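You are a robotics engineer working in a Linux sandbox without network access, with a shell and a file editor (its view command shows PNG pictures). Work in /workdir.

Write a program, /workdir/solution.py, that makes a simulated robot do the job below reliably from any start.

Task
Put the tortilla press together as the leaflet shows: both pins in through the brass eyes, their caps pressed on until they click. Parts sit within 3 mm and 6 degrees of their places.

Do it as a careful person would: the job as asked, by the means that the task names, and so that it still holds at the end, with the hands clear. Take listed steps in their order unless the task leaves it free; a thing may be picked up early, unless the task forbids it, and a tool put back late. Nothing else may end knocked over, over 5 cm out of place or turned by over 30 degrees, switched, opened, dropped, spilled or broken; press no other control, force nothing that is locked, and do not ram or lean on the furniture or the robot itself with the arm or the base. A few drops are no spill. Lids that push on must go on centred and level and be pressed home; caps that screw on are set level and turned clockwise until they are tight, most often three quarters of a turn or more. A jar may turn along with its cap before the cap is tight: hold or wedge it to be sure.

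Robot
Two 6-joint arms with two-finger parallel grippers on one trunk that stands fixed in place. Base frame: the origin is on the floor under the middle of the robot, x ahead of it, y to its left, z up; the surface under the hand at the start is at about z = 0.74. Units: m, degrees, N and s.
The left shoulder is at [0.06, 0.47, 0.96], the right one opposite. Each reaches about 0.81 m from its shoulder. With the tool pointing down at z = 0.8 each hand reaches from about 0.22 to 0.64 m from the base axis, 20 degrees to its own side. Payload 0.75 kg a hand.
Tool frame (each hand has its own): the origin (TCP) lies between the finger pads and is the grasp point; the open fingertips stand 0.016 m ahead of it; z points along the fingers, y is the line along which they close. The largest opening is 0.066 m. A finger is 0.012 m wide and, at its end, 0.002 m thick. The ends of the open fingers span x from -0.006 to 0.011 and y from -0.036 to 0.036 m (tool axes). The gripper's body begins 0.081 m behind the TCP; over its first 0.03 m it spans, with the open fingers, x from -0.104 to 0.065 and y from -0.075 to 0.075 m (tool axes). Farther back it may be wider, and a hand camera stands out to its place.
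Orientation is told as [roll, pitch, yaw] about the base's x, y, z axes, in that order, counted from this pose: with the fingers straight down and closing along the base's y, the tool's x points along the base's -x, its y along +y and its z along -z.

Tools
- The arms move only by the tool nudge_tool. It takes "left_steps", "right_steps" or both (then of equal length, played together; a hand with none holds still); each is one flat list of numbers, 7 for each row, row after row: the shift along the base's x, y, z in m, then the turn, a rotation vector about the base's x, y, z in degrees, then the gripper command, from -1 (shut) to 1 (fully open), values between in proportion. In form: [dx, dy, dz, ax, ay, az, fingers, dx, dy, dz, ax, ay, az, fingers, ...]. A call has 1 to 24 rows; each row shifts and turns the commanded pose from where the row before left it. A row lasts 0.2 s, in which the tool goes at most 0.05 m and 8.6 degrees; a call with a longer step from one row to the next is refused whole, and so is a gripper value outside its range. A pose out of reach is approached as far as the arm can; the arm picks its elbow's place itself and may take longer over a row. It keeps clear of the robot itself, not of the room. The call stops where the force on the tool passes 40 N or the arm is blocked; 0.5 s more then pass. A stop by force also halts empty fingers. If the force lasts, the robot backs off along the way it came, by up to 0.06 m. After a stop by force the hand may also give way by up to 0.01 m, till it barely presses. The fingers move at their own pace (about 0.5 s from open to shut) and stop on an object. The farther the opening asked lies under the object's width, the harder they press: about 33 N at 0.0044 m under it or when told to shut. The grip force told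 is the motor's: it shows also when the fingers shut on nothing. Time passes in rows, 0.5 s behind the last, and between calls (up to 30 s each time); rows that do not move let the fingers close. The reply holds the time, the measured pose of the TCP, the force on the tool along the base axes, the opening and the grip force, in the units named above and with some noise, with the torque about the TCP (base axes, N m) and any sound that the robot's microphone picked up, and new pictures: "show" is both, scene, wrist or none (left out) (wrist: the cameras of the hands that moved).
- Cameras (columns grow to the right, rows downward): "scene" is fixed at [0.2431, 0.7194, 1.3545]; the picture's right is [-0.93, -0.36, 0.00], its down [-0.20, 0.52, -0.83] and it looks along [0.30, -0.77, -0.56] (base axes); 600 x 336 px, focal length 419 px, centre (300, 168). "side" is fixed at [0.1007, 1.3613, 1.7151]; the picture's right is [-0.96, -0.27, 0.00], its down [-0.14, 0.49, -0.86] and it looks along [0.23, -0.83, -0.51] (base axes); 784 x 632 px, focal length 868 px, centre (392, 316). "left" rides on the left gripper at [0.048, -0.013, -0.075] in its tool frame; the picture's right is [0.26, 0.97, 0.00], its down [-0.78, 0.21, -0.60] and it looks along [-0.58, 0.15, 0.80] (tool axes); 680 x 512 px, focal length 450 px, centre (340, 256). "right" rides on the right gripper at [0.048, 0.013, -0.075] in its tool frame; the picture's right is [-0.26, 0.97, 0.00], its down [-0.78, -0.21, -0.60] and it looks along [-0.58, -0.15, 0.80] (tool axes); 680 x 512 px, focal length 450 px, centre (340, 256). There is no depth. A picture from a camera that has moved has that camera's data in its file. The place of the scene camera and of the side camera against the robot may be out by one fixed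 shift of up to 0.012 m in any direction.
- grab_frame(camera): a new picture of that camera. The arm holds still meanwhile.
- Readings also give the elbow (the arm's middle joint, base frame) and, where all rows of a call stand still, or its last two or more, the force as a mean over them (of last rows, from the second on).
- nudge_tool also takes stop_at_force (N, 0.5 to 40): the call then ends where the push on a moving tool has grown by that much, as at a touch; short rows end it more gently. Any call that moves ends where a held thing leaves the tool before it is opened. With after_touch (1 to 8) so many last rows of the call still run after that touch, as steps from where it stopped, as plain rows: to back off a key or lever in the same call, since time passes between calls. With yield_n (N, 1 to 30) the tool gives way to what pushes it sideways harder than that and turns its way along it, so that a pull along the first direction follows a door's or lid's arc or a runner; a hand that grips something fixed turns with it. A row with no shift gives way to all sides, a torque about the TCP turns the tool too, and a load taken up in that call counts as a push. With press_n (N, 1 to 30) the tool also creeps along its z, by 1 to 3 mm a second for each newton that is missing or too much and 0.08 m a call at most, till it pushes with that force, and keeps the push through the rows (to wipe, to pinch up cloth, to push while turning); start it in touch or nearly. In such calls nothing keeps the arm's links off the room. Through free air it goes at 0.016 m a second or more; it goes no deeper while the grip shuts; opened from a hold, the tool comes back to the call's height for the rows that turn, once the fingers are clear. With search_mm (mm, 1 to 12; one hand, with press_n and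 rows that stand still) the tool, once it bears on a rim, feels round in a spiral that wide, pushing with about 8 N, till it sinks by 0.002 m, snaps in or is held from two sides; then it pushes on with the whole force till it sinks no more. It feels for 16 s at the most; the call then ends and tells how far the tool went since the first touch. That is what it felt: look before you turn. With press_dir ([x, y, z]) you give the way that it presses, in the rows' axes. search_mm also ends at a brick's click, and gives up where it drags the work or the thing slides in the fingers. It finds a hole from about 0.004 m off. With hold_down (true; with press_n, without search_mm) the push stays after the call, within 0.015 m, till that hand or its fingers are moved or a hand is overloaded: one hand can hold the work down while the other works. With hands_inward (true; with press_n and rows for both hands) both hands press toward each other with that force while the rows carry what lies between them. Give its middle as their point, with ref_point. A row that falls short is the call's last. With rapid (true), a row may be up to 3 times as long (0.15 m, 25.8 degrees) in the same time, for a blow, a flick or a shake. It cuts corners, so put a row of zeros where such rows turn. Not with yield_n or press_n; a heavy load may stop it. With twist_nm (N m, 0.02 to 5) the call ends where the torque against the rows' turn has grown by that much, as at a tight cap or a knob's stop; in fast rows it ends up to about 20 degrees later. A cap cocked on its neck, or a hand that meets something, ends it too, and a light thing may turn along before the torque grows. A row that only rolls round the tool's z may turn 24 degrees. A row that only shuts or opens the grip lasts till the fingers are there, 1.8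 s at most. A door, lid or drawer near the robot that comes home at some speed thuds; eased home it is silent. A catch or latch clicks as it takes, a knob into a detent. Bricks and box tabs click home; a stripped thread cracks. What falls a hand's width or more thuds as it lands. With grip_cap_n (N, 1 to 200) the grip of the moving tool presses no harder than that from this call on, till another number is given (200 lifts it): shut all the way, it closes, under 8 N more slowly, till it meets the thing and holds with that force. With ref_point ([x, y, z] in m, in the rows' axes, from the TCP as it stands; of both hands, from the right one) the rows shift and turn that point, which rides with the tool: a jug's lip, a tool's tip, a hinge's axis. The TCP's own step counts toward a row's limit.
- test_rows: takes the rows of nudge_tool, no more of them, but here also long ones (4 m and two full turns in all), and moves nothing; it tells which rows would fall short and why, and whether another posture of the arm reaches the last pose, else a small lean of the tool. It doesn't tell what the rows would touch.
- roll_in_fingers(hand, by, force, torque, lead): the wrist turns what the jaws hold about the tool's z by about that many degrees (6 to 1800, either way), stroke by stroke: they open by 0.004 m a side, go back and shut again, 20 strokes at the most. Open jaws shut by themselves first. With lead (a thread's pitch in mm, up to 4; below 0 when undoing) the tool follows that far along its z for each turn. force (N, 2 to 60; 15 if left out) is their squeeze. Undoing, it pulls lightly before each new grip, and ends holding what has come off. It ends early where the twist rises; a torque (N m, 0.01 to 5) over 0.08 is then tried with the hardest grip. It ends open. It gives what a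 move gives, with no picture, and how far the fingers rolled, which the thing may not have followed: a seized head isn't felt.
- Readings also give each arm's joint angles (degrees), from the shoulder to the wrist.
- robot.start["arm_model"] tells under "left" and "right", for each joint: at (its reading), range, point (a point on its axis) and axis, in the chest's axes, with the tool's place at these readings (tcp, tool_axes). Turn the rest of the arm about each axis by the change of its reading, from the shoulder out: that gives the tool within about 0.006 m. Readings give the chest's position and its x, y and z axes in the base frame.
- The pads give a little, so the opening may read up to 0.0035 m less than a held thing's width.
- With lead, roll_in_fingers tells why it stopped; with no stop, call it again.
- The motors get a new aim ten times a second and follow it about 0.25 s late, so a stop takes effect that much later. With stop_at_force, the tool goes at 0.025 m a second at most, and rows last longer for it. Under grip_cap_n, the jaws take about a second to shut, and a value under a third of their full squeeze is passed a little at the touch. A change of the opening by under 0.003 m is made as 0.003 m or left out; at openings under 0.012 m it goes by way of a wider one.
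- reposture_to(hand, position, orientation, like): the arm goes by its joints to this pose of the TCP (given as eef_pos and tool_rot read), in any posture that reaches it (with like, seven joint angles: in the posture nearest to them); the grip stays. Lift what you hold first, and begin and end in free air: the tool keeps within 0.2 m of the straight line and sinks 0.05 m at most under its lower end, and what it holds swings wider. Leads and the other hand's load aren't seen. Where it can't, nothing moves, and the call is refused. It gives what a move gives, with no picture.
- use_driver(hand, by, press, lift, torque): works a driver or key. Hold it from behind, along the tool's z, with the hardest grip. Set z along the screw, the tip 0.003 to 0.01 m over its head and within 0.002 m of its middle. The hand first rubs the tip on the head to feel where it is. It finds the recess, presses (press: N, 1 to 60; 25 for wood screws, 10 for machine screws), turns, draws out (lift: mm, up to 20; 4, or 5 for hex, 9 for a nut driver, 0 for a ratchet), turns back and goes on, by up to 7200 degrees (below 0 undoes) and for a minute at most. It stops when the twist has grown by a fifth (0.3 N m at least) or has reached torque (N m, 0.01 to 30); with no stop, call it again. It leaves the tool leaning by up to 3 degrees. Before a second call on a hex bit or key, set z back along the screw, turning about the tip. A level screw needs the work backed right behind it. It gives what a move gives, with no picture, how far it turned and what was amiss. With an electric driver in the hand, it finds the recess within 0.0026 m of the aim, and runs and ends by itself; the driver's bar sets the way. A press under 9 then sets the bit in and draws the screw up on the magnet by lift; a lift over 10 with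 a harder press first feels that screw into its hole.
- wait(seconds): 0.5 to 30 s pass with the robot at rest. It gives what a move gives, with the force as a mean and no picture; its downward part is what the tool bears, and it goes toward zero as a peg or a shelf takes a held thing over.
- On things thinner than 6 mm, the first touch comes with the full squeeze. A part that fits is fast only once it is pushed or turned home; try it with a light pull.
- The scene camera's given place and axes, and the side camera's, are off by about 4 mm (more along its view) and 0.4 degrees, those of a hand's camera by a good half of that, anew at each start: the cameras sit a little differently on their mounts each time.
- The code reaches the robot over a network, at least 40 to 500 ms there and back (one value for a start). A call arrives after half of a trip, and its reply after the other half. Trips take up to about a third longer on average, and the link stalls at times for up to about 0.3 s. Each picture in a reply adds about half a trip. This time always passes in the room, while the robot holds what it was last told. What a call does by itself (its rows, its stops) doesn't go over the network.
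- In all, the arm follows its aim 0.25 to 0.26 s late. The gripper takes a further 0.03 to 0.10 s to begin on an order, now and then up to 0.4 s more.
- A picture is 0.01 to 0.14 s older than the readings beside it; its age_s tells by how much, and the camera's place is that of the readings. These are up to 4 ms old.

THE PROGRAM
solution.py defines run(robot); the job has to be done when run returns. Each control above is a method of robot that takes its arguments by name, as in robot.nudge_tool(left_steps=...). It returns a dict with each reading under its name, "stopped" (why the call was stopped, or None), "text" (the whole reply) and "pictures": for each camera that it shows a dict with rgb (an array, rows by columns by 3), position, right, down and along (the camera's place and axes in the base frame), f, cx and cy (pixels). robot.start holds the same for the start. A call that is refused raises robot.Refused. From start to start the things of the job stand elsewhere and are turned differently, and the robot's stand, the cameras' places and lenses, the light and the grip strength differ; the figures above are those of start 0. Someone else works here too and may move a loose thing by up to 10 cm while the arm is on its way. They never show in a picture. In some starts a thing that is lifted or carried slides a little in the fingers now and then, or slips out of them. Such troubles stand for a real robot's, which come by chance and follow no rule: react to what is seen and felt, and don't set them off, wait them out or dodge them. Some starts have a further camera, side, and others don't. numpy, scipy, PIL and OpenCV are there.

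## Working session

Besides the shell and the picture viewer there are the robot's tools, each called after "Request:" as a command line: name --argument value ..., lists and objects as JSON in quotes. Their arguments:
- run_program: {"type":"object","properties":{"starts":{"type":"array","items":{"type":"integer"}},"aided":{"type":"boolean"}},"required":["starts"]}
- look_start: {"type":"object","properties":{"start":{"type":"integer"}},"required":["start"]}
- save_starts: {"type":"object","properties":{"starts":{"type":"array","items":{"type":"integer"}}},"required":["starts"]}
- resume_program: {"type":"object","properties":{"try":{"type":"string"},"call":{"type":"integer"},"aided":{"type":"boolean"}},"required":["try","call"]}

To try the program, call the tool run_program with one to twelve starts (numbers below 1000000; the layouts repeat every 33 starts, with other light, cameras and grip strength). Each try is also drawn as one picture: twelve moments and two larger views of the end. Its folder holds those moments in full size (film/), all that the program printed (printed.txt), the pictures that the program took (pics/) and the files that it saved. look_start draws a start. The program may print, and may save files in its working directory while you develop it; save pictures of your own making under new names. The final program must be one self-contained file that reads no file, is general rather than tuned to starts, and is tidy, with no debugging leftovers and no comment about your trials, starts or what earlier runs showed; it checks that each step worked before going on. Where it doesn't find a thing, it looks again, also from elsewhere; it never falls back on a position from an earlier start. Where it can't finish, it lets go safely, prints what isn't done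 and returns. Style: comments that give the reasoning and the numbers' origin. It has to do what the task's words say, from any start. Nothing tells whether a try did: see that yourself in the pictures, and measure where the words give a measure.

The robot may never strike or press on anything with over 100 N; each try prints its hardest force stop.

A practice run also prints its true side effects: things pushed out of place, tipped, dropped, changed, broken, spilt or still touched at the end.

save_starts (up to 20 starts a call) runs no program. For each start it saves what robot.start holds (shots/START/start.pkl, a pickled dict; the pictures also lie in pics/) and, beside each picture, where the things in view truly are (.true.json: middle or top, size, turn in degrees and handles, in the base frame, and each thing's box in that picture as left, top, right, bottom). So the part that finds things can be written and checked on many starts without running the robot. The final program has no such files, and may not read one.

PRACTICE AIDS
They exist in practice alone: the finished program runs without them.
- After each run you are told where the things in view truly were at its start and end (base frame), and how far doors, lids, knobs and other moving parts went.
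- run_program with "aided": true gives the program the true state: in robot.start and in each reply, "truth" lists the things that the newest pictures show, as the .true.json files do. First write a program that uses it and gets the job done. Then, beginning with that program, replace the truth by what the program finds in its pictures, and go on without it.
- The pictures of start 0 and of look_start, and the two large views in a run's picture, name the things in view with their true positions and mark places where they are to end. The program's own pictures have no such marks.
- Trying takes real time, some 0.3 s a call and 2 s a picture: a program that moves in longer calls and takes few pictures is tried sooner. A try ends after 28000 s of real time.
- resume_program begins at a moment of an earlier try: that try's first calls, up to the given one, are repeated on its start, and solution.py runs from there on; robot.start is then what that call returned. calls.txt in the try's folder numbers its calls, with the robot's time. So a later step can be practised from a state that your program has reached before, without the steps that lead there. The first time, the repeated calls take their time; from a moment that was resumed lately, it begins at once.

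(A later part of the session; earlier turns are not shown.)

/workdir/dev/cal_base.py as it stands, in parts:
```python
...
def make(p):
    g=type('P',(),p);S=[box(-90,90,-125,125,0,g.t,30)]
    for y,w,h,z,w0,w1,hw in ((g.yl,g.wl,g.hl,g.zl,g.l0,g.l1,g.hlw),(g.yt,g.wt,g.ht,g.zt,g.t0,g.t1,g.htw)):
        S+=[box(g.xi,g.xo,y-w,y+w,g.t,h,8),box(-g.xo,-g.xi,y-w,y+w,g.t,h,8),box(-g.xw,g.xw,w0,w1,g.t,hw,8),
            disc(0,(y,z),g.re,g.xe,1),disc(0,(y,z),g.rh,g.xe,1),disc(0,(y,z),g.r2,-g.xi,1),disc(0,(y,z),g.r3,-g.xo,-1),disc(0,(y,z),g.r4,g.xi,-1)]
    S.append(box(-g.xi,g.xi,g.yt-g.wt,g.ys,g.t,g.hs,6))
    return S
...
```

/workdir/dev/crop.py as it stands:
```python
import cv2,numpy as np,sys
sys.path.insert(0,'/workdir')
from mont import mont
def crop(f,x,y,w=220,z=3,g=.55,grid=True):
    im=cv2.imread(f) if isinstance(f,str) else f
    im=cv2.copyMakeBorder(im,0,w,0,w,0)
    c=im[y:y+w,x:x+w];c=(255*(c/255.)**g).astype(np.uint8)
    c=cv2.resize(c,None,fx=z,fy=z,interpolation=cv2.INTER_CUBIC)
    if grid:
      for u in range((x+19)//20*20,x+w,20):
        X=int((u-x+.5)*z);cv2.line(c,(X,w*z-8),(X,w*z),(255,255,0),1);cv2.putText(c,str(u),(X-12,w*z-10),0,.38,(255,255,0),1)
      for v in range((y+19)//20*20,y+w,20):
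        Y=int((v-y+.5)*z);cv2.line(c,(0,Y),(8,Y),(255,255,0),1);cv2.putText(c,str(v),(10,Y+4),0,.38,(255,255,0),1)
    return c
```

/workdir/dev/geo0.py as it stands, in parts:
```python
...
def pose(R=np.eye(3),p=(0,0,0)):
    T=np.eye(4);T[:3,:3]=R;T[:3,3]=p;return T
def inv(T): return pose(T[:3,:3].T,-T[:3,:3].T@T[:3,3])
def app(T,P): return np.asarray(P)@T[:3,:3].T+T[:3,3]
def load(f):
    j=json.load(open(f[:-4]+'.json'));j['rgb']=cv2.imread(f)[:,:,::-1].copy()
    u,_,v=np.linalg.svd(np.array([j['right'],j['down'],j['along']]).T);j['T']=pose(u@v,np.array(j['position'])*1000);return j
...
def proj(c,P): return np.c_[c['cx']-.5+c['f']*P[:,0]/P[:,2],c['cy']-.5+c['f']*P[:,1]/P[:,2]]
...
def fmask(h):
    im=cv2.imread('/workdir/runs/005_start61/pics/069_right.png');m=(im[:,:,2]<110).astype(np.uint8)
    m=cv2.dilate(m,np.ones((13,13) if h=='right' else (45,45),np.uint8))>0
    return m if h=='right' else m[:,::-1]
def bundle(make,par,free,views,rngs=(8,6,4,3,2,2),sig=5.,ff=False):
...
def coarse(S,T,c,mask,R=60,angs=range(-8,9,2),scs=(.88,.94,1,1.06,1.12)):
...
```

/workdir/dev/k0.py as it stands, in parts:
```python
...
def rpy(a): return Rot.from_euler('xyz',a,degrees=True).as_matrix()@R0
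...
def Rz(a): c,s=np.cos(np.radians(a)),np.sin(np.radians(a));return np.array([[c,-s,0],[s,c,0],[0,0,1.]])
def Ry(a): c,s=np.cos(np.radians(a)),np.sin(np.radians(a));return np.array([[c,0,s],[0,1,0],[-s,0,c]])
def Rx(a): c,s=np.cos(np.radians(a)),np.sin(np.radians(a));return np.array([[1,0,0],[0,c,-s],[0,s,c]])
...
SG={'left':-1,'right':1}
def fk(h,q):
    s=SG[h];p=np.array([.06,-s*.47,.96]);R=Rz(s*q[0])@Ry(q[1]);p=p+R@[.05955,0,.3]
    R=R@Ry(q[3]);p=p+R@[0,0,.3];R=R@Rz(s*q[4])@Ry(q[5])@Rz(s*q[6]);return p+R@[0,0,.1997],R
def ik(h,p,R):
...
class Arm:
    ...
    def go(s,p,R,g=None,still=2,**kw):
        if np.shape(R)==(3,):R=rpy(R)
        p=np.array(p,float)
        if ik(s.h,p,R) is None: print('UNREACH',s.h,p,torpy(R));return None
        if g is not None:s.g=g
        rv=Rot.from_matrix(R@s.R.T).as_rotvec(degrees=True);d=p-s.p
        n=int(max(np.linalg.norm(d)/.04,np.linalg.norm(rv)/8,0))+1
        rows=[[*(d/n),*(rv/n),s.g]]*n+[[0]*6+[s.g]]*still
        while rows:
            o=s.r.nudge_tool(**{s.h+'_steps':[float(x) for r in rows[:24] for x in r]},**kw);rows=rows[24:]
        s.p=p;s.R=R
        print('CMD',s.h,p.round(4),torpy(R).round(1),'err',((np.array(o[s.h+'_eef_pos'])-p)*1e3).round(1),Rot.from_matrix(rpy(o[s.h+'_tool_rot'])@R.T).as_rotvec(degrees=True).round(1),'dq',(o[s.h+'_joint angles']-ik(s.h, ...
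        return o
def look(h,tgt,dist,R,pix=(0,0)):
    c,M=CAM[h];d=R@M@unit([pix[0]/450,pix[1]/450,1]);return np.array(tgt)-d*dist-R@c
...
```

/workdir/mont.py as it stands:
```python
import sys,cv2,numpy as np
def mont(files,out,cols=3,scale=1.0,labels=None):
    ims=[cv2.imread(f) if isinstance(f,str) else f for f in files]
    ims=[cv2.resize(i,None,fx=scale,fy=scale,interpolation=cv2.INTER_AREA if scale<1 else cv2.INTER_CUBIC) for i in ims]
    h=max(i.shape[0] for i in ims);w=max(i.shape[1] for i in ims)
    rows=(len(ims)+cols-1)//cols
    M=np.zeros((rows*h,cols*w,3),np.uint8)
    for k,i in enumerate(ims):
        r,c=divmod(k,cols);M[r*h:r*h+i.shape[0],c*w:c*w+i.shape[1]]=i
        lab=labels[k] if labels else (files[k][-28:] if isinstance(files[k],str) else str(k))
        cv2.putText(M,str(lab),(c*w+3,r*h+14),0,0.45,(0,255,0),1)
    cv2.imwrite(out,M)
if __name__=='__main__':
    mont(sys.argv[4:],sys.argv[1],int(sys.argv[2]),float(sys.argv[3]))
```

View /workdir/tmp/m1.png

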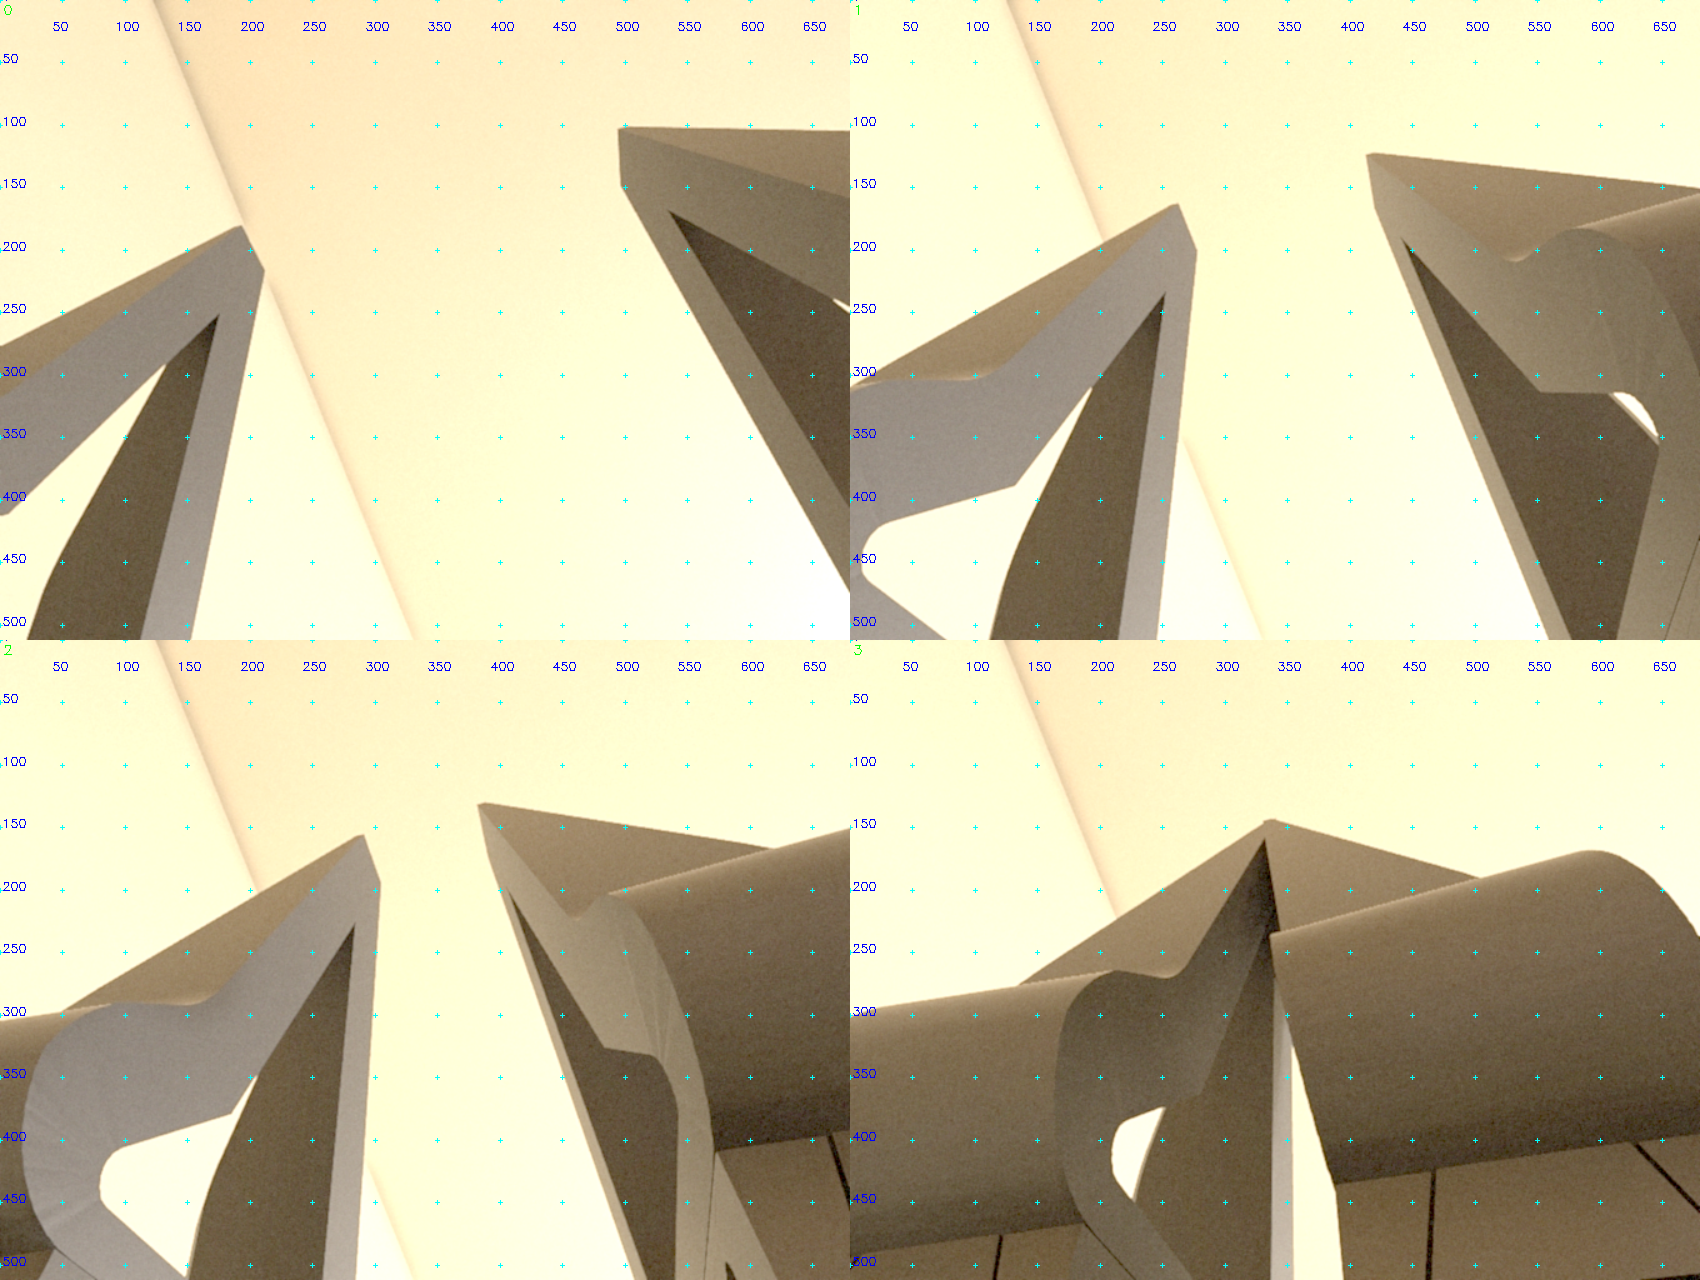

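```bash
cd /workdir; cat > tmp/a.py <<'E'
import sys,pickle;sys.path[:0]=['/workdir','/workdir/dev']
from geo0 import *
from scipy.optimize import least_squares
for s in (0,1,2):
  d=pickle.load(open(f'shots/{s}/start.pkl','rb'))
  for h in ('left','right'):
    c=load(f'shots/{s}/pics/000_{h}.png');M=inv(pose(rpy(d[h+'_tool_rot']),np.array(d[h+'_eef_pos'])*1e3))@c['T'];print(h,M[:3].round(4).tolist())
obs={'tipnear':[(-33,193,180),(-16.5,263,163),(-10,290,155),(33,494,103),(16.5,413,125),(10,381,132)],
'tipfar':[(-33,212,216),(-16.5,277,201),(-10,304,194),(33,496,148),(16.5,420,166),(10,390,173)],
'apex':[(-33,175,251),(-16.5,252,233),(-10,284,225),(33,534,168),(16.5,441,190),(10,407,201)],
'knee':[(-16.5,120,295),(-10,170,285),(0,262,268),(16.5,528,208),(10,455,222)],
'cknee':[(-33,5,412),(-16.5,132,388),(-10,185,378),(0,280,363),(16.5,552,313),(10,483,325)],
'bulge':[(-10,90,292),(0,205,265),(0,336,236),(10,487,203),(16.5,580,184)]}
for k,o in obs.items():
    o=np.array(o,float);sg=np.sign(o[:,0]-.01)
    if k=='bulge': sg[2]=1
    f=lambda x:(proj(c,app(inv(M),np.c_[np.full(len(o),x[0]),o[:,0]+sg*x[1]+x[3],np.full(len(o),x[2])]))-o[:,1:]).ravel()
    r=least_squares(f,[0,0,0,0]);print(k,r.x.round(2),abs(r.fun).max().round(1))
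# lines
L={'far':[(-33,152,511),(-16.5,246,511),(-10,286,511),(33,679,473),(16.5,559,511),(10,507,511),(-33,210,225),(33,500,156),(16.5,424,176),(-16.5,276,211)],
'back':[(-33,0,277),(-16.5,10,304),(-10,50,296),(-0.01,137,275),(33,679,105),(16.5,679,150),(10,620,167),(0.01,505,191),(-33,190,180),(33,500,101),(16.5,418,122),(-16.5,260,163)]}
for k,o in L.items():
    o=np.array(o,float);sg=np.sign(o[:,0])
    def f(x):
        a=proj(c,app(inv(M),np.c_[np.full(len(o),x[0]),o[:,0]+sg*x[1]+x[4],np.full(len(o),16)]));b=proj(c,app(inv(M),np.c_[np.full(len(o),x[2]),o[:,0]+sg*x[3]+x[4],np.full(len(o),-30)]))
        t=b-a;t/=np.linalg.norm(t,axis=1)[:,None];e=o[:,1:]-a;return e[:,0]*t[:,1]-e[:,1]*t[:,0]
    r=least_squares(f,[0,0,0,0,0]);print(k,r.x.round(2),abs(r.fun).max().round(1))
E
python3 tmp/a.py; python3 - <<'E'
import sys;sys.path.insert(0,'/workdir/dev')
from crop import *
mont([crop('shots/4/pics/000_scene.png',240,0,120,4,grid=0),crop('shots/0/pics/000_side.png',390,170,120,4,grid=0),crop('shots/0/pics/000_scene.png',320,0,130,4,grid=0),crop('shots/4/pics/000_scene.png',400,30,130,4,grid=0)],'tmp/m1.png',4,.9)
E
```

```text
left [[0.2562, -0.7767, -0.5754, 47.6764], [0.9666, 0.2065, 0.1516, -12.9108], [0.0011, -0.595, 0.8037, -75.785]]
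right [[-0.2554, -0.776, -0.5767, 47.4765], [0.9668, -0.2042, -0.1534, 12.3074], [0.0013, -0.5968, 0.8024, -75.5621]]
left [[0.2545, -0.7766, -0.5763, 47.5408], [0.9671, 0.204, 0.1522, -12.6125], [-0.0006, -0.5961, 0.8029, -75.6186]]
right [[-0.2575, -0.776, -0.5758, 47.8239], [0.9663, -0.2071, -0.153, 12.9055], [-0.0005, -0.5958, 0.8031, -75.3401]]
left [[0.2555, -0.7761, -0.5766, 47.8694], [0.9668, 0.2052, 0.1521, -12.8231], [0.0003, -0.5963, 0.8027, -75.1808]]
right [[-0.2559, -0.7757, -0.5768, 47.7754], [0.9667, -0.2057, -0.1523, 12.8721], [-0.0005, -0.5966, 0.8025, -75.5166]]
tipnear [11.35 -0.03 15.1   2.39] 0.9
tipfar [ 1.24  0.12 15.85  2.28] 0.8
apex [ 4.84  1.92 -2.45  2.35] 2.7
knee [ 22.4    4.98 -39.05   2.83] 2.6
cknee [ 14.21   5.39 -44.95   2.76] 3.1
bulge [ 30.38   5.13 -48.98   3.13] 5.3
far [  1.16   0.15 -14.98   4.54   2.32] 0.6
back [11.46 -0.3  21.33 18.25  3.14] 1.3
```

View /workdir/tmp/m1.png

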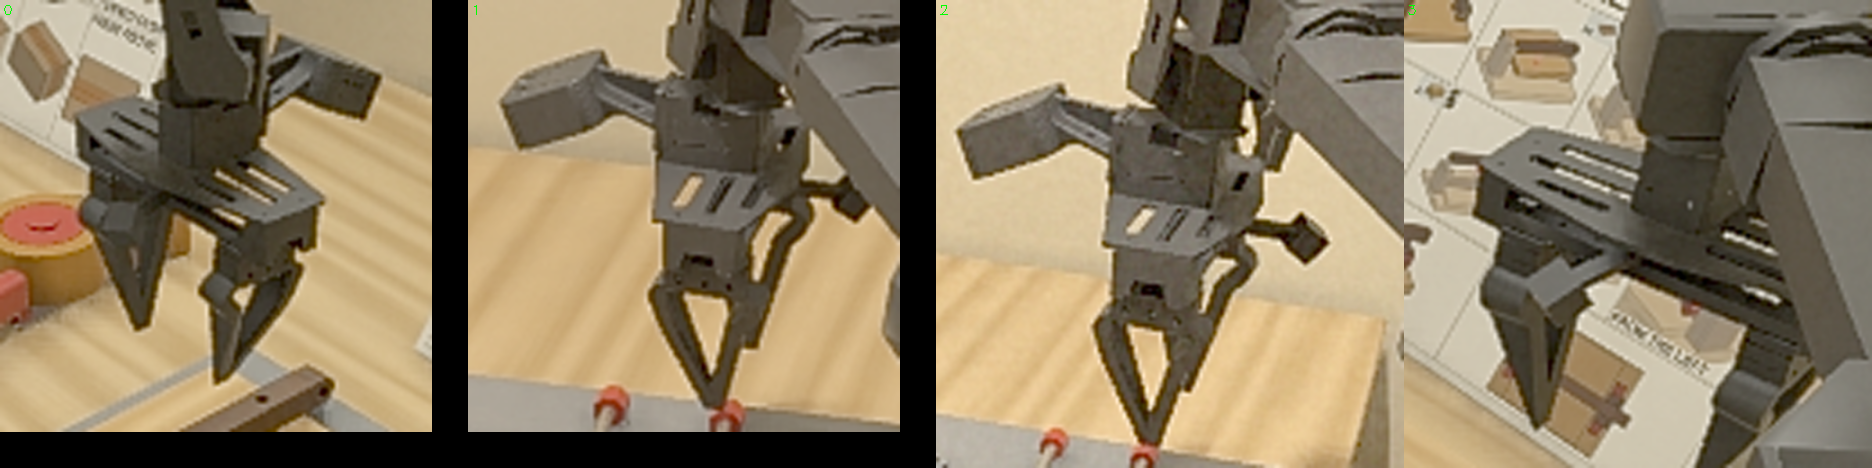

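```bash
cd /workdir; cat dev/k0.py - > solution.py <<'E'
def run(robot):
    L=Arm(robot,'left');R=Arm(robot,'right');log=[]
    L.go([.3,.35,1.05],[0,0,0])
    M=Rz(90)@Ry(180-30);p=np.array([.50,-.10,.90])
    def go(p,M,tag,**k):
        o=R.go(p,M,**k);log.append((tag,np.array(p),M,{k:v for k,v in o.items() if k!='pictures'}));return o
    go(p,M,'a')
    for i in range(6): go(p,M,'wait',still=5)
    for ax in range(3):
        for d in [1]*10+[-1]*20+[1]*10:
            p=p+np.eye(3)[ax]*d*.001;go(p,M,'ax%d'%ax,still=1)
    rng=np.random.default_rng(0);p0=p
    for i in range(40):
        p=p0+rng.uniform(-1,1,3)*[.03,.03,.03];M2=Rot.from_rotvec(rng.uniform(-8,8,3),degrees=True).as_matrix()@M
        go(p,M2,'r');go(p,M2,'r2',still=8)
    print(robot.test_rows(right_steps=[.3,0,0,0,0,0,1]))
    print(robot.test_rows(right_steps=[.0,0,0,0,0,0,1]))
    pickle.dump(log,open('log.pkl','wb'))
E
sed -i "s/^        print('CMD'/        0 and print('CMD'/" solution.py
```

```text
(no output)
```

Request:
run_program --starts '[61]'

```text
start 61: the program ran to its end; ended at 295 s after 210 calls; force stops 0; side effects: none; picture: runs/006_start61/film.png
truly, at the start (base frame, m): press base middle [0.427, 0.007, 0.805], turned -90.0 degrees; top plate middle [0.447, 0.232, 0.772], turned -90.0 degrees; brass wear block middle [0.484, -0.289, 0.766], turned -42.0 degrees; walnut lever middle [0.405, -0.143, 0.765], turned -90.0 degrees; red-headed pivot pin middle [0.427, -0.255, 0.762], turned 172.0 degrees; red-headed pivot pin middle [0.352, -0.255, 0.762], turned 172.0 degrees; red pin cap middle [0.282, 0.277, 0.762], turned 175.0 degrees; red pin cap middle [0.282, 0.187, 0.762], turned 175.0 degrees; grey prep board middle [0.402, 0.007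, 0.752], turned -90.0 degrees; press leaflet middle [0.692, 0.014, 0.873], turned -87.0 degrees
truly, at the end (base frame, m): press base middle [0.427, 0.007, 0.805], turned -90.0 degrees; top plate middle [0.447, 0.232, 0.772], turned -90.0 degrees; brass wear block middle [0.484, -0.289, 0.766], turned -42.0 degrees; walnut lever middle [0.405, -0.143, 0.765], turned -90.0 degrees; red-headed pivot pin middle [0.427, -0.255, 0.762], turned 172.0 degrees; red-headed pivot pin middle [0.352, -0.255, 0.762], turned 172.0 degrees; red pin cap middle [0.282, 0.277, 0.762], turned 175.0 degrees; red pin cap middle [0.282, 0.187, 0.762], turned 175.0 degrees; grey prep board middle [0.402, 0.007, 0.752], turned -90.0 degrees; press leaflet middle [0.692, 0.014, 0.873], turned -87.0 degrees; red tape gun middle [0.474, 0.519, 0.769], turned 10.0 degrees
{'stopped': None, 'text': 'right hand would fall short: row 1 (row 1: joint 2 at its end (1 is at the shoulder); short by 0.192 m and 0.0 degrees; no clear posture reaches the last pose from here)', 'right hand would fall short': 'row 1 (row 1: joint 2 at its end (1 is at the shoulder); short by 0.192 m and 0.0 degrees; no clear posture reaches the last pose from here)', 'pictures': {}}
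{'stopped': None, 'text': 'every row is in reach', 'every row is in reach': '', 'pictures': {}}
```

```bash
cd /workdir; cat > dev/plot.py <<'E'
import cv2,numpy as np
COL=[(0,0,220),(0,150,0),(220,0,0),(0,160,200),(180,0,180),(150,150,0),(0,0,0)]
def plot(Y,title='',w=900,h=230,X=None,dots=False):
    Y=np.array(Y,float);Y=Y.reshape(len(Y),-1);im=np.full((h,w,3),255,np.uint8);lo,hi=np.nanmin(Y),np.nanmax(Y);hi+=1e-6
    X=np.arange(len(Y)) if X is None else np.array(X,float)
    fy=lambda y:(h-18-(y-lo)/(hi-lo)*(h-36));fx=lambda x:40+(x-X.min())/(X.max()-X.min()+1e-9)*(w-50)
    def ticks(a,b):
        st=10**np.floor(np.log10((b-a)/3));st*=5 if (b-a)/st>20 else 2 if (b-a)/st>10 else 1;return np.arange(np.ceil(a/st),np.floor(b/st)+1)*st
    for t in ticks(lo,hi): cv2.line(im,(40,int(fy(t))),(w,int(fy(t))),(220,)*3);cv2.putText(im,'%g'%round(t,4),(0,int(fy(t))+4),0,.35,(0,0,0))
    for t in ticks(X.min(),X.max()): cv2.putText(im,'%g'%round(t,4),(int(fx(t))-5,h-3),0,.35,(0,0,0))
    for k in range(Y.shape[1]):
        P=np.c_[fx(X),fy(Y[:,k])].astype(np.int32)
        if dots: [cv2.circle(im,tuple(map(int,p)),2,COL[k%7],-1) for p in P]
        else: cv2.polylines(im,[P],False,COL[k%7],1,cv2.LINE_AA)
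    cv2.putText(im,title,(200,12),0,.45,(0,0,0));return im
E
cat > tmp/a.py <<'E'
import sys,pickle;sys.path[:0]=['/workdir','/workdir/dev']
from k0 import *;from plot import *;from mont import mont
log=pickle.load(open('runs/006_start61/log.pkl','rb'))
e=[(np.array(o['right_eef_pos'])-p)*1e3 for t,p,M,o in log]
dq=[np.delete(o['right_joint angles']-ik('right',p,M),2) for t,p,M,o in log]
F=[o['right_ft_force'] for t,p,M,o in log]
er=[Rot.from_matrix(rpy(o['right_tool_rot'])@M.T).as_rotvec(degrees=True) for t,p,M,o in log]
mont([plot(e[:127],'err'),plot(e[127:],'err'),plot(dq[:127],'dq'),plot(dq[127:]),plot(F[:127],'F'),plot(F[127:]),plot(er[:127],'rot'),plot(er[127:])],'tmp/m1.png',2)
print(np.diff([o['time'] for t,p,M,o in log])[:20])
E
python3 tmp/a.py
```

```text
[1.8 1.9 1.8 1.8 1.9 1.8 1.  1.1 1.  1.  1.  1.1 1.  1.  1.  1.  1.3 1.
 1.  1.1]
```

View /workdir/tmp/m1.png

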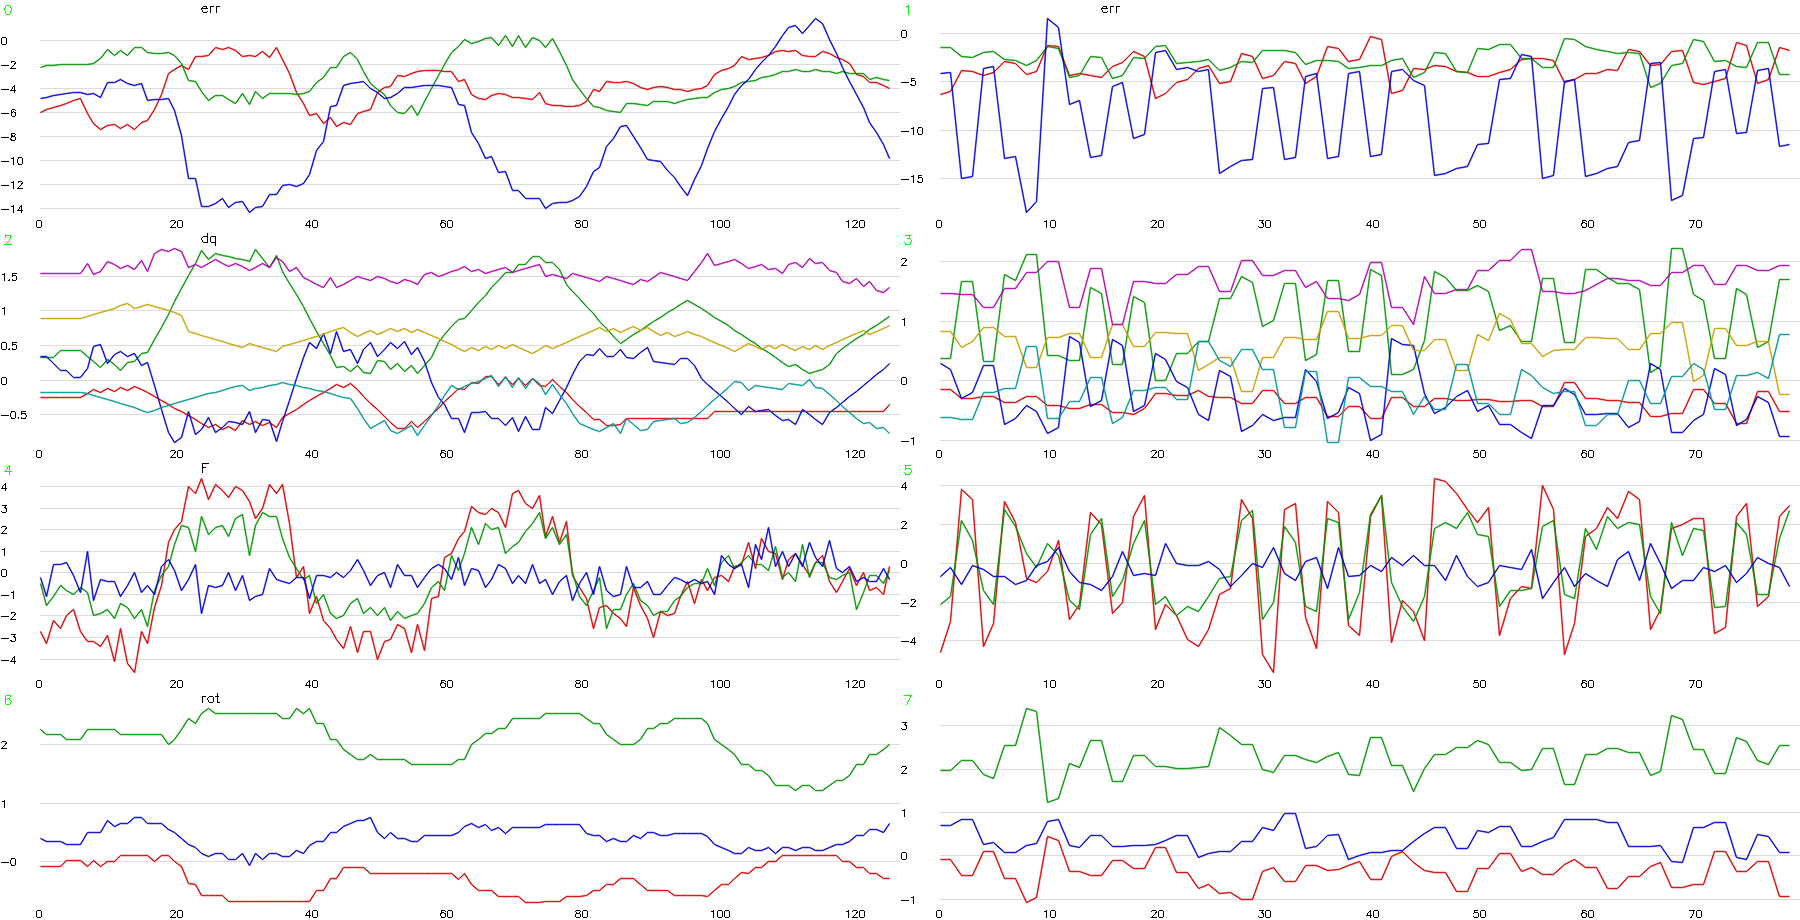

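```bash
cd /workdir; cat > tmp/a.py <<'E'
import sys,pickle;sys.path[:0]=['/workdir','/workdir/dev']
from k0 import *
np.set_printoptions(suppress=True,linewidth=200)
log=pickle.load(open('runs/006_start61/log.pkl','rb'))
P=np.array([o['right_eef_pos'] for t,p,M,o in log])*1e3
Q=np.array([np.delete(ik('right',np.array(o['right_eef_pos']),rpy(o['right_tool_rot'])),2) for t,p,M,o in log])
C=np.array([np.delete(ik('right',p,M),2) for t,p,M,o in log])
J=np.array([np.delete(o['right_joint angles'],2) for t,p,M,o in log])
print((Q-J).mean(0).round(3),(Q-J).std(0).round(3))
for i in list(range(24,37))+list(range(66,77)): print(i,(P[i]-P[i-1]).round(1),(Q[i]-Q[i-1]).round(2),(C[i]-C[i-1]).round(2))
E
python3 tmp/a.py
```

```text
[-0.007 -0.005  0.017  0.054 -0.023  0.004] [0.03  0.042 0.072 0.049 0.065 0.055]
24 [-1.  -0.8 -2.3] [ 0.02 -0.    0.4  -0.06 -0.2   0.05] [ 0.06 -0.18  0.33  0.03 -0.15 -0.03]
25 [-0.9 -0.8  0. ] [-0.04 -0.22  0.4   0.08 -0.1  -0.06] [ 0.06 -0.18  0.32  0.03 -0.15 -0.03]
26 [-0.4  0.4  0.2] [ 0.07 -0.07  0.09 -0.03 -0.1  -0.02] [ 0.06 -0.18  0.32  0.03 -0.15 -0.03]
27 [-1.1  0.   0.4] [ 0.06 -0.23  0.33  0.02 -0.12 -0.  ] [ 0.06 -0.18  0.32  0.03 -0.15 -0.03]
28 [-0.9 -0.3 -0.7] [ 0.06 -0.15  0.39 -0.06 -0.25  0.07] [ 0.06 -0.18  0.32  0.03 -0.15 -0.03]
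29 [-1.2 -0.3  0.4] [ 0.04 -0.27  0.42  0.04 -0.14 -0.05] [ 0.06 -0.18  0.32  0.03 -0.15 -0.02]
30 [-1.5  0.8  0.1] [ 0.15 -0.16  0.26  0.02 -0.12 -0.01] [ 0.06 -0.18  0.32  0.03 -0.15 -0.02]
31 [-0.9 -0.9 -0.9] [-0.02 -0.25  0.64  0.09 -0.42 -0.05] [ 0.06 -0.18  0.31  0.03 -0.15 -0.02]
32 [-1.1  1.1  0.4] [ 0.15 -0.04 -0.   -0.01  0.06 -0.02] [ 0.06 -0.17  0.31  0.03 -0.15 -0.02]
33 [-0.6 -0.6  0.1] [-0.01 -0.21  0.36  0.03 -0.17 -0.01] [ 0.06 -0.17  0.31  0.03 -0.15 -0.02]
34 [-1.5  0.4  1. ] [ 0.12 -0.26  0.27  0.   -0.02  0.01] [ 0.06 -0.17  0.31  0.03 -0.15 -0.02]
35 [-0.2  0.   0. ] [ 0.01 -0.03  0.06  0.01 -0.03 -0.01] [ 0.06 -0.17  0.31  0.03 -0.15 -0.02]
36 [-2.   0.   0.7] [ 0.14 -0.46  0.68  0.01 -0.35  0.02] [ 0.06 -0.17  0.31  0.03 -0.15 -0.02]
66 [-0.1 -0.7 -1.2] [-0.08  0.05  0.15  0.11 -0.04 -0.21] [-0.09 -0.11  0.2   0.04 -0.03 -0.14]
67 [ 0.3 -0.9  0.1] [-0.09 -0.08  0.13  0.01 -0.05 -0.02] [-0.09 -0.11  0.2   0.04 -0.03 -0.14]
68 [ 0.2 -1.7 -1.3] [-0.16  0.03  0.18  0.01  0.02 -0.23] [-0.09 -0.11  0.2   0.04 -0.03 -0.14]
69 [-0.1 -0.2  0.1] [-0.   -0.08  0.12 -0.   -0.08  0.06] [-0.1  -0.11  0.19  0.04 -0.03 -0.14]
70 [-0.2 -1.9 -1.6] [-0.21 -0.    0.33  0.19  0.   -0.42] [-0.1  -0.11  0.19  0.04 -0.03 -0.14]
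71 [ 0.  -0.1  0. ] [-0.01 -0.01  0.02  0.   -0.   -0.01] [-0.1  -0.11  0.19  0.04 -0.03 -0.14]
72 [-0.1 -2.  -0.7] [-0.16 -0.16  0.4  -0.02 -0.1  -0.23] [-0.1  -0.11  0.19  0.04 -0.03 -0.14]
73 [-0.1 -0.1  0. ] [-0.   -0.03  0.05  0.01 -0.02 -0.02] [-0.1  -0.11  0.19  0.04 -0.03 -0.14]
74 [ 0.6 -1.3  0. ] [-0.16 -0.03  0.06  0.03  0.05 -0.16] [-0.1  -0.11  0.19  0.04 -0.03 -0.14]
75 [-0.9 -1.6 -0.8] [-0.12 -0.21  0.54  0.14 -0.14 -0.32] [-0.1  -0.1   0.19  0.04 -0.03 -0.14]
76 [-0.2 -0.2  0.4] [-0.01 -0.08  0.07 -0.    0.01 -0.  ] [-0.1  -0.1   0.19  0.04 -0.03 -0.14]
```

```bash
cd /workdir; cat >> dev/k0.py <<'E'
def goq(A,q1,g=None,still=1,**kw):
    q0=ik(A.h,A.p,A.R);n=int(np.max(abs(q1-q0)*[1,1,0,.7,.4,.5,.35])/2.2)+1;rows=[]
    if g is not None:A.g=g
    while 1:
        rows=[];p0,R0_=A.p,A.R
        for t in np.arange(1,n+1)/n:
            p,R=fk(A.h,q0+(q1-q0)*t);rows.append([*(p-p0),*Rot.from_matrix(R@R0_.T).as_rotvec(degrees=True),A.g]);p0,R0_=p,R
        r=np.array(rows)
        if np.linalg.norm(r[:,:3],axis=1).max()<.045 and np.linalg.norm(r[:,3:6],axis=1).max()<8.3:break
        n+=1
    rows+=[[0]*6+[A.g]]*still;A.p,A.R=p,R
    while rows:
        o=A.r.nudge_tool(**{A.h+'_steps':[float(x) for r in rows[:24] for x in r]},**kw);rows=rows[24:]
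        if o['stopped'] or 'reach' in o['text']: print(o['text'][-400:])
    return o
E
cat dev/k0.py - > solution.py <<'E'
def run(robot):
    L=Arm(robot,'left');R=Arm(robot,'right');log=[]
    b=[t for t in robot.start['truth'] if t['name']=='press base'][0] if isinstance(robot.start['truth'],list) else None
    B=Rz(b['yaw']);c=np.array([*b['centre'][:2],.752])
    L.go([.3,.45,1.05],[0,0,0]);R.go([.3,-.45,1.05],[0,0,0])
    rng=np.random.default_rng(0)
    for A in (R,L):
        V=[]
        while len(V)<34:
            tgt=c+B@[[0,.1,.05],[0,-.1,.07],[0,-.1,.07],[0,0,.04]][rng.integers(4)]
            az=np.degrees(np.arctan2(tgt[1]+SG[A.h]*.47,tgt[0]-.06))
            M=Rz(az)@Ry(180-rng.uniform(-5,55))@Rx(rng.uniform(-35,35))@Rz(rng.uniform(-160,160))
            p=look(A.h,tgt,rng.uniform(.17,.33),M,(0,-70));q=ik(A.h,p,M)
            if q is None or p[2]<.91 or q[3]<28 or q[5]<20 or abs(q[4])>80: continue
            if (p+M@[-.1,0,-.08])[2]<.92: continue
            V.append(q)
        V.sort(key=lambda q:q[6])
        q=V[17]
        V[18:18]=[q+np.array(d)*2.5 for d in ([1,0,0,0,0,0,1],[0]*7,[-1,0,0,0,0,0,-1],[0]*7,[0,1,0,-1,1,1,0],[0]*7,[0,-1,0,1,-1,-1,0],[0]*7)]
        for q in V:
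            m=(q+ik(A.h,A.p,A.R))/2
            if np.abs(m-q).max()>3:
                while fk(A.h,m)[0][2]<.96: m[1]-=2
                goq(A,m,still=0)
            o=goq(A,q,still=2,show='wrist');log.append((A.h,q,o))
        A.go([*A.p[:2]*.85+[0,-SG[A.h]*.07],1.02],A.R)
        goq(A,ik(A.h,np.array([.3,-SG[A.h]*.45,1.05]),rpy([0,0,0])))
    pickle.dump((robot.start['truth'],log),open('log.pkl','wb'))
E
sed -i "s/^        print('CMD'/        0 and print('CMD'/" solution.py; head -c 600 runs/003_start24/printed.txt; df -h /workdir | tail -1
```

```text
[{'name': 'press base', 'centre': [0.485, 0.019, 0.805], 'size': [0.18, 0.25, 0.107], 'yaw': -92.0, 'tilt': 0, 'foot_top_z': [0.752, 0.859]}, {'name': 'top plate', 'centre': [0.476, 0.282, 0.772], 'size': [0.17, 0.2, 0.04], 'yaw': 6.0, 'tilt': 0, 'foot_top_z': [0.752, 0.792]}, {'name': 'brass wear block', 'centre': [0.613, -0.275, 0.766], 'size': [0.024, 0.04, 0.028], 'yaw': -166.0, 'tilt': 0, 'foot_top_z': [0.752, 0.78]}, {'name': 'walnut lever', 'centre': [0.458, -0.13, 0.765], 'size': [0.024, 0.263, 0.026], 'yaw': -92.0, 'tilt': 0, 'foot_top_z': [0.752, 0.778]}, {'name': 'red-headed pivot p/dev/vda        252G  1.8G   80G   3% /
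```

Request:
run_program --starts '[19,30,52]' --aided true

```text
start 19: the program ran to its end; ended at 367 s after 160 calls; force stops 0; side effects: none; picture: runs/007_start19/film.png
truly, at the start (base frame, m): press base middle [0.43, 0.015, 0.805], turned -90.0 degrees; top plate middle [0.459, 0.27, 0.772], turned -112.0 degrees; brass wear block middle [0.578, -0.168, 0.754], turned 90.0 degrees; walnut lever middle [0.409, -0.135, 0.765], turned -90.0 degrees; red-headed pivot pin middle [0.43, -0.248, 0.762], turned 172.0 degrees; red-headed pivot pin middle [0.355, -0.248, 0.762], turned 172.0 degrees; red pin cap middle [0.285, 0.285, 0.762], turned 175.0 degrees; red pin cap middle [0.285, 0.195, 0.762], turned 175.0 degrees; grey prep board middle [0.405, 0.015, 0.752], turned -90.0 degrees
truly, at the end (base frame, m): press base middle [0.43, 0.015, 0.805], turned -90.0 degrees; top plate middle [0.459, 0.27, 0.772], turned -112.0 degrees; brass wear block middle [0.578, -0.168, 0.754], turned 90.0 degrees; walnut lever middle [0.409, -0.135, 0.765], turned -90.0 degrees; red-headed pivot pin middle [0.43, -0.248, 0.762], turned 172.0 degrees; red-headed pivot pin middle [0.355, -0.248, 0.762], turned 172.0 degrees; red pin cap middle [0.285, 0.285, 0.762], turned 175.0 degrees; red pin cap middle [0.285, 0.195, 0.762], turned 175.0 degrees; red tape gun middle [0.474, 0.519, 0.769], turned 10.0 degrees; brown carton right bottom flap middle [0.315, 0.69, 0.744], turned to -0.0 degrees (shut 90.0, open 0.0); brown carton right wall middle [0.4, 0.69, 0.744], turned to 2.0 degrees (shut 90.0, open 0.0); brown carton back bottom flap middle [0.311, 0.725, 0.751], turned to 0.0 degrees (shut 90.0, open 0.0); brown carton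 back wall middle [0.4, 0.725, 0.751], turned to 178.0 degrees (shut 90.0, open 0.0); brown carton right top flap middle [0.485, 0.69, 0.744], turned to -0.0 degrees (shut 90.0, open 0.0)
truly, parts that move: brown carton right bottom flap turns from 90 (shut) to 0 (open) degrees: -0 at the start, -0 to -0 on the way, -0 at the end; brown carton right wall turns from 90 (shut) to 0 (open) degrees: 2 at the start, 2 to 2 on the way, 2 at the end; brown carton back bottom flap turns from 90 (shut) to 0 (open) degrees: 0 at the start, 0 to 0 on the way, 0 at the end; brown carton back wall turns from 90 (shut) to 0 (open) degrees: 178 at the start, 178 to 178 on the way, 178 at the end; brown carton right top flap turns from 90 (shut) to 0 (open) degrees: -0 at the start, -0 to -0 on the way, -0 at the end

start 30: the program ran to its end; ended at 363 s after 160 calls; force stops 0; side effects: none; picture: runs/007_start30/film.png
truly, at the start (base frame, m): press base middle [0.435, -0.048, 0.805], turned -90.0 degrees; top plate middle [0.459, 0.18, 0.772], turned 15.0 degrees; brass wear block middle [0.523, -0.369, 0.766], turned -74.0 degrees; walnut lever middle [0.302, -0.324, 0.765], turned -169.0 degrees; red-headed pivot pin middle [0.436, -0.311, 0.762], turned 172.0 degrees; red-headed pivot pin middle [0.361, -0.311, 0.762], turned 172.0 degrees; red pin cap middle [0.289, 0.221, 0.762], turned 175.0 degrees; red pin cap middle [0.29, 0.131, 0.762], turned 175.0 degrees; grey prep board middle [0.41, -0.048, 0.752], turned -90.0 degrees
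truly, at the end (base frame, m): press base middle [0.435, -0.048, 0.805], turned -90.0 degrees; top plate middle [0.459, 0.18, 0.772], turned 15.0 degrees; brass wear block middle [0.523, -0.369, 0.766], turned -74.0 degrees; walnut lever middle [0.302, -0.324, 0.765], turned -169.0 degrees; red-headed pivot pin middle [0.436, -0.311, 0.762], turned 172.0 degrees; red-headed pivot pin middle [0.361, -0.311, 0.762], turned 172.0 degrees; red pin cap middle [0.289, 0.221, 0.762], turned 175.0 degrees; red pin cap middle [0.29, 0.131, 0.762], turned 175.0 degrees; red tape gun middle [0.474, 0.469, 0.769], turned 10.0 degrees; brown carton right bottom flap middle [0.315, 0.64, 0.744], turned to -0.0 degrees (shut 90.0, open 0.0); brown carton right wall middle [0.4, 0.64, 0.744], turned to 2.0 degrees (shut 90.0, open 0.0); brown carton back bottom flap middle [0.311, 0.675, 0.751], turned to 0.0 degrees (shut 90.0, open 0.0); brown carton back wall middle [0.4, 0.675, 0.751], turned to 178.0 degrees (shut 90.0, open 0.0)
truly, parts that move: brown carton right bottom flap turns from 90 (shut) to 0 (open) degrees: -0 at the start, -0 to -0 on the way, -0 at the end; brown carton right wall turns from 90 (shut) to 0 (open) degrees: 2 at the start, 2 to 2 on the way, 2 at the end; brown carton back bottom flap turns from 90 (shut) to 0 (open) degrees: 0 at the start, 0 to 0 on the way, 0 at the end; brown carton back wall turns from 90 (shut) to 0 (open) degrees: 178 at the start, 178 to 178 on the way, 178 at the end; brown carton right top flap turns from 90 (shut) to 0 (open) degrees: -0 at the start, -0 to -0 on the way, -0 at the end; brown carton back top flap turns from 90 (shut) to 0 (open) degrees: 0 at the start, 0 to 0 on the way, 0 at the end

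start 52: the program ran to its end; ended at 346 s after 160 calls; force stops 0; side effects: none; picture: runs/007_start52/film.png
truly, at the start (base frame, m): press base middle [0.43, 0.015, 0.805], turned -90.0 degrees; top plate middle [0.459, 0.27, 0.772], turned -112.0 degrees; brass wear block middle [0.578, -0.168, 0.754], turned 90.0 degrees; walnut lever middle [0.409, -0.135, 0.765], turned -90.0 degrees; red-headed pivot pin middle [0.43, -0.248, 0.762], turned 172.0 degrees; red-headed pivot pin middle [0.355, -0.248, 0.762], turned 172.0 degrees; red pin cap middle [0.285, 0.285, 0.762], turned 175.0 degrees; red pin cap middle [0.285, 0.195, 0.762], turned 175.0 degrees; grey prep board middle [0.405, 0.015, 0.752], turned -90.0 degrees; press leaflet middle [0.722, -0.061, 0.873], turned -90.0 degrees
truly, at the end (base frame, m): press base middle [0.43, 0.015, 0.805], turned -90.0 degrees; top plate middle [0.459, 0.27, 0.772], turned -112.0 degrees; brass wear block middle [0.578, -0.168, 0.754], turned 90.0 degrees; walnut lever middle [0.409, -0.135, 0.765], turned -90.0 degrees; red-headed pivot pin middle [0.43, -0.248, 0.762], turned 172.0 degrees; red-headed pivot pin middle [0.355, -0.248, 0.762], turned 172.0 degrees; red pin cap middle [0.285, 0.285, 0.762], turned 175.0 degrees; red pin cap middle [0.285, 0.195, 0.762], turned 175.0 degrees; red tape gun middle [0.474, 0.519, 0.769], turned 10.0 degrees; brown carton back bottom flap middle [0.311, 0.725, 0.751], turned to 0.0 degrees (shut 90.0, open 0.0); brown carton back wall middle [0.4, 0.725, 0.751], turned to 178.0 degrees (shut 90.0, open 0.0)
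truly, parts that move: brown carton back bottom flap turns from 90 (shut) to 0 (open) degrees: 0 at the start, 0 to 0 on the way, 0 at the end; brown carton back wall turns from 90 (shut) to 0 (open) degrees: 178 at the start, 178 to 178 on the way, 178 at the end; brown carton right bottom flap turns from 90 (shut) to 0 (open) degrees: -0 at the start, -0 to -0 on the way, -0 at the end; brown carton right wall turns from 90 (shut) to 0 (open) degrees: 2 at the start, 2 to 2 on the way, 2 at the end; brown carton right top flap turns from 90 (shut) to 0 (open) degrees: -0 at the start, -0 to -0 on the way, -0 at the end
```

```bash
cd /workdir; cat > dev/cal_arm.py <<'E'
import sys,pickle;sys.path[:0]=['/workdir','/workdir/dev']
from cal_base import *
from k0 import SG
from scipy.optimize import least_squares
np.set_printoptions(suppress=True,linewidth=200)
par=pickle.load(open('tmp/bv2.pkl','rb'))[1];S=make(par)
def mount(h):
    s=SG[h];u,_,v=np.linalg.svd(np.array([[-s*.2558,-.7761,-.5764],[.9667,-s*.2054,-s*.1525],[0,-.5962,.8028]]));return pose(u@v,(47.7,s*12.7,-75.5))
def FK(h,q):
    s=SG[h];p=np.array([60,-s*470,960.]);R=Rz(s*q[0])@Ry(q[1]);p=p+R@[59.55,0,300]
    R=R@Ry(q[2]);p=p+R@[0,0,300];R=R@Rz(s*q[3])@Ry(q[4])@Rz(s*q[5]);return pose(R,p+R@[0,0,199.7])
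def diff(A,B): return np.r_[A[:3,3]-B[:3,3],Rot.from_matrix(A[:3,:3]@B[:3,:3].T).as_rotvec(degrees=True)]
def pred(h,x,q,Tr): return pose(p=x[6:9])@FK(h,q+x[:6])@inv(FK(h,q))@Tr@pose(p=x[9:12])@mount(h)
if __name__=='__main__':
  out={}
  for st in sys.argv[1:]:
    truth,log=pickle.load(open(f'runs/007_start{st}/log.pkl','rb'));b=truth[0];W=pose(Rz(b['yaw']),(b['centre'][0]*1e3,b['centre'][1]*1e3,752))
    for h in ('right','left'):
        V=[]
        for hh,q,o in log:
            if hh!=h: continue
            c=o['pictures'][h];Tr=pose(rpy(o[h+'_tool_rot']),np.array(o[h+'_eef_pos'])*1e3);c['T']=Tr@mount(h)
            V.append(dict(c=c,q=np.delete(o[h+'_joint angles'],2),Tr=Tr,mask=cv2.dilate(fmask(h).astype(np.uint8),np.ones((25,25) if h=='right' else (1,1)))>0,qc=np.delete(q,2)))
        def fit(v,C,**k):
            try:
                v['T']=coarse(S,inv(C)@W,v['c'],v['mask'],**k);bundle(make,par,[],[v],(10,8,6,4,3,2,2));v['C']=W@inv(v['T']);v['ok']=v['st'][1]/v['st'][0]>.85 and v['st'][2]<.45
            except Exception as e: v['ok']=False
            v['c'].pop('F',0)
        for v in V[::3]: fit(v,v['c']['T'])
        G=[v for v in V[::3] if v['ok']]
        x=least_squares(lambda x:np.r_[np.concatenate([diff(v['C'],pred(h,x,v['q'],v['Tr']))*[1,1,1,3,3,3] for v in G]),x/5],np.zeros(12),loss='soft_l1').x
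        for v in V: fit(v,pred(h,x,v['q'],v['Tr']),R=21,angs=(-1.5,0,1.5),scs=(.98,1,1.02))
        print(st,h,len(G),sum(v['ok'] for v in V),x.round(1),flush=True)
        out[st,h]=[{k:v.get(k) for k in('q','qc','Tr','C','ok','st')} for v in V]
    pickle.dump(out,open(f'tmp/arm{sys.argv[1]}.pkl','wb'))
E
export OMP_NUM_THREADS=1 OPENBLAS_NUM_THREADS=1; (python3 dev/cal_arm.py 19 52 & python3 dev/cal_arm.py 30; wait)
```

```text
30 right 12 37 [ 1.   0.2  0.5 -3.9  1.  -2.2  4.   3.2  2.   1.5  1.8 -0.4]
19 right 14 42 [ 0.9  0.4 -0.2 -2.7 -0.5  3.8 -1.4 -0.5  0.5  0.9 -0.3  0.3]
30 left 14 40 [  0.2   0.4  -1.    0.2  -3.1   1.4 -11.    3.8  -0.6  -1.5  -1.   -2.8]
19 left 14 41 [-0.7  0.7 -1.4  2.1  0.7  1.1 -3.2  3.8 -1.4  1.4 -0.3 -1.2]
52 right 14 42 [ 1.   0.4 -0.3 -2.7 -0.4  3.7 -1.1 -0.8  0.6 -2.   1.4  2.2]
52 left 14 42 [-0.6  0.7 -1.2  2.1  0.7  1.4 -1.8  3.4 -1.1 -2.1  0.8 -1.9]
```

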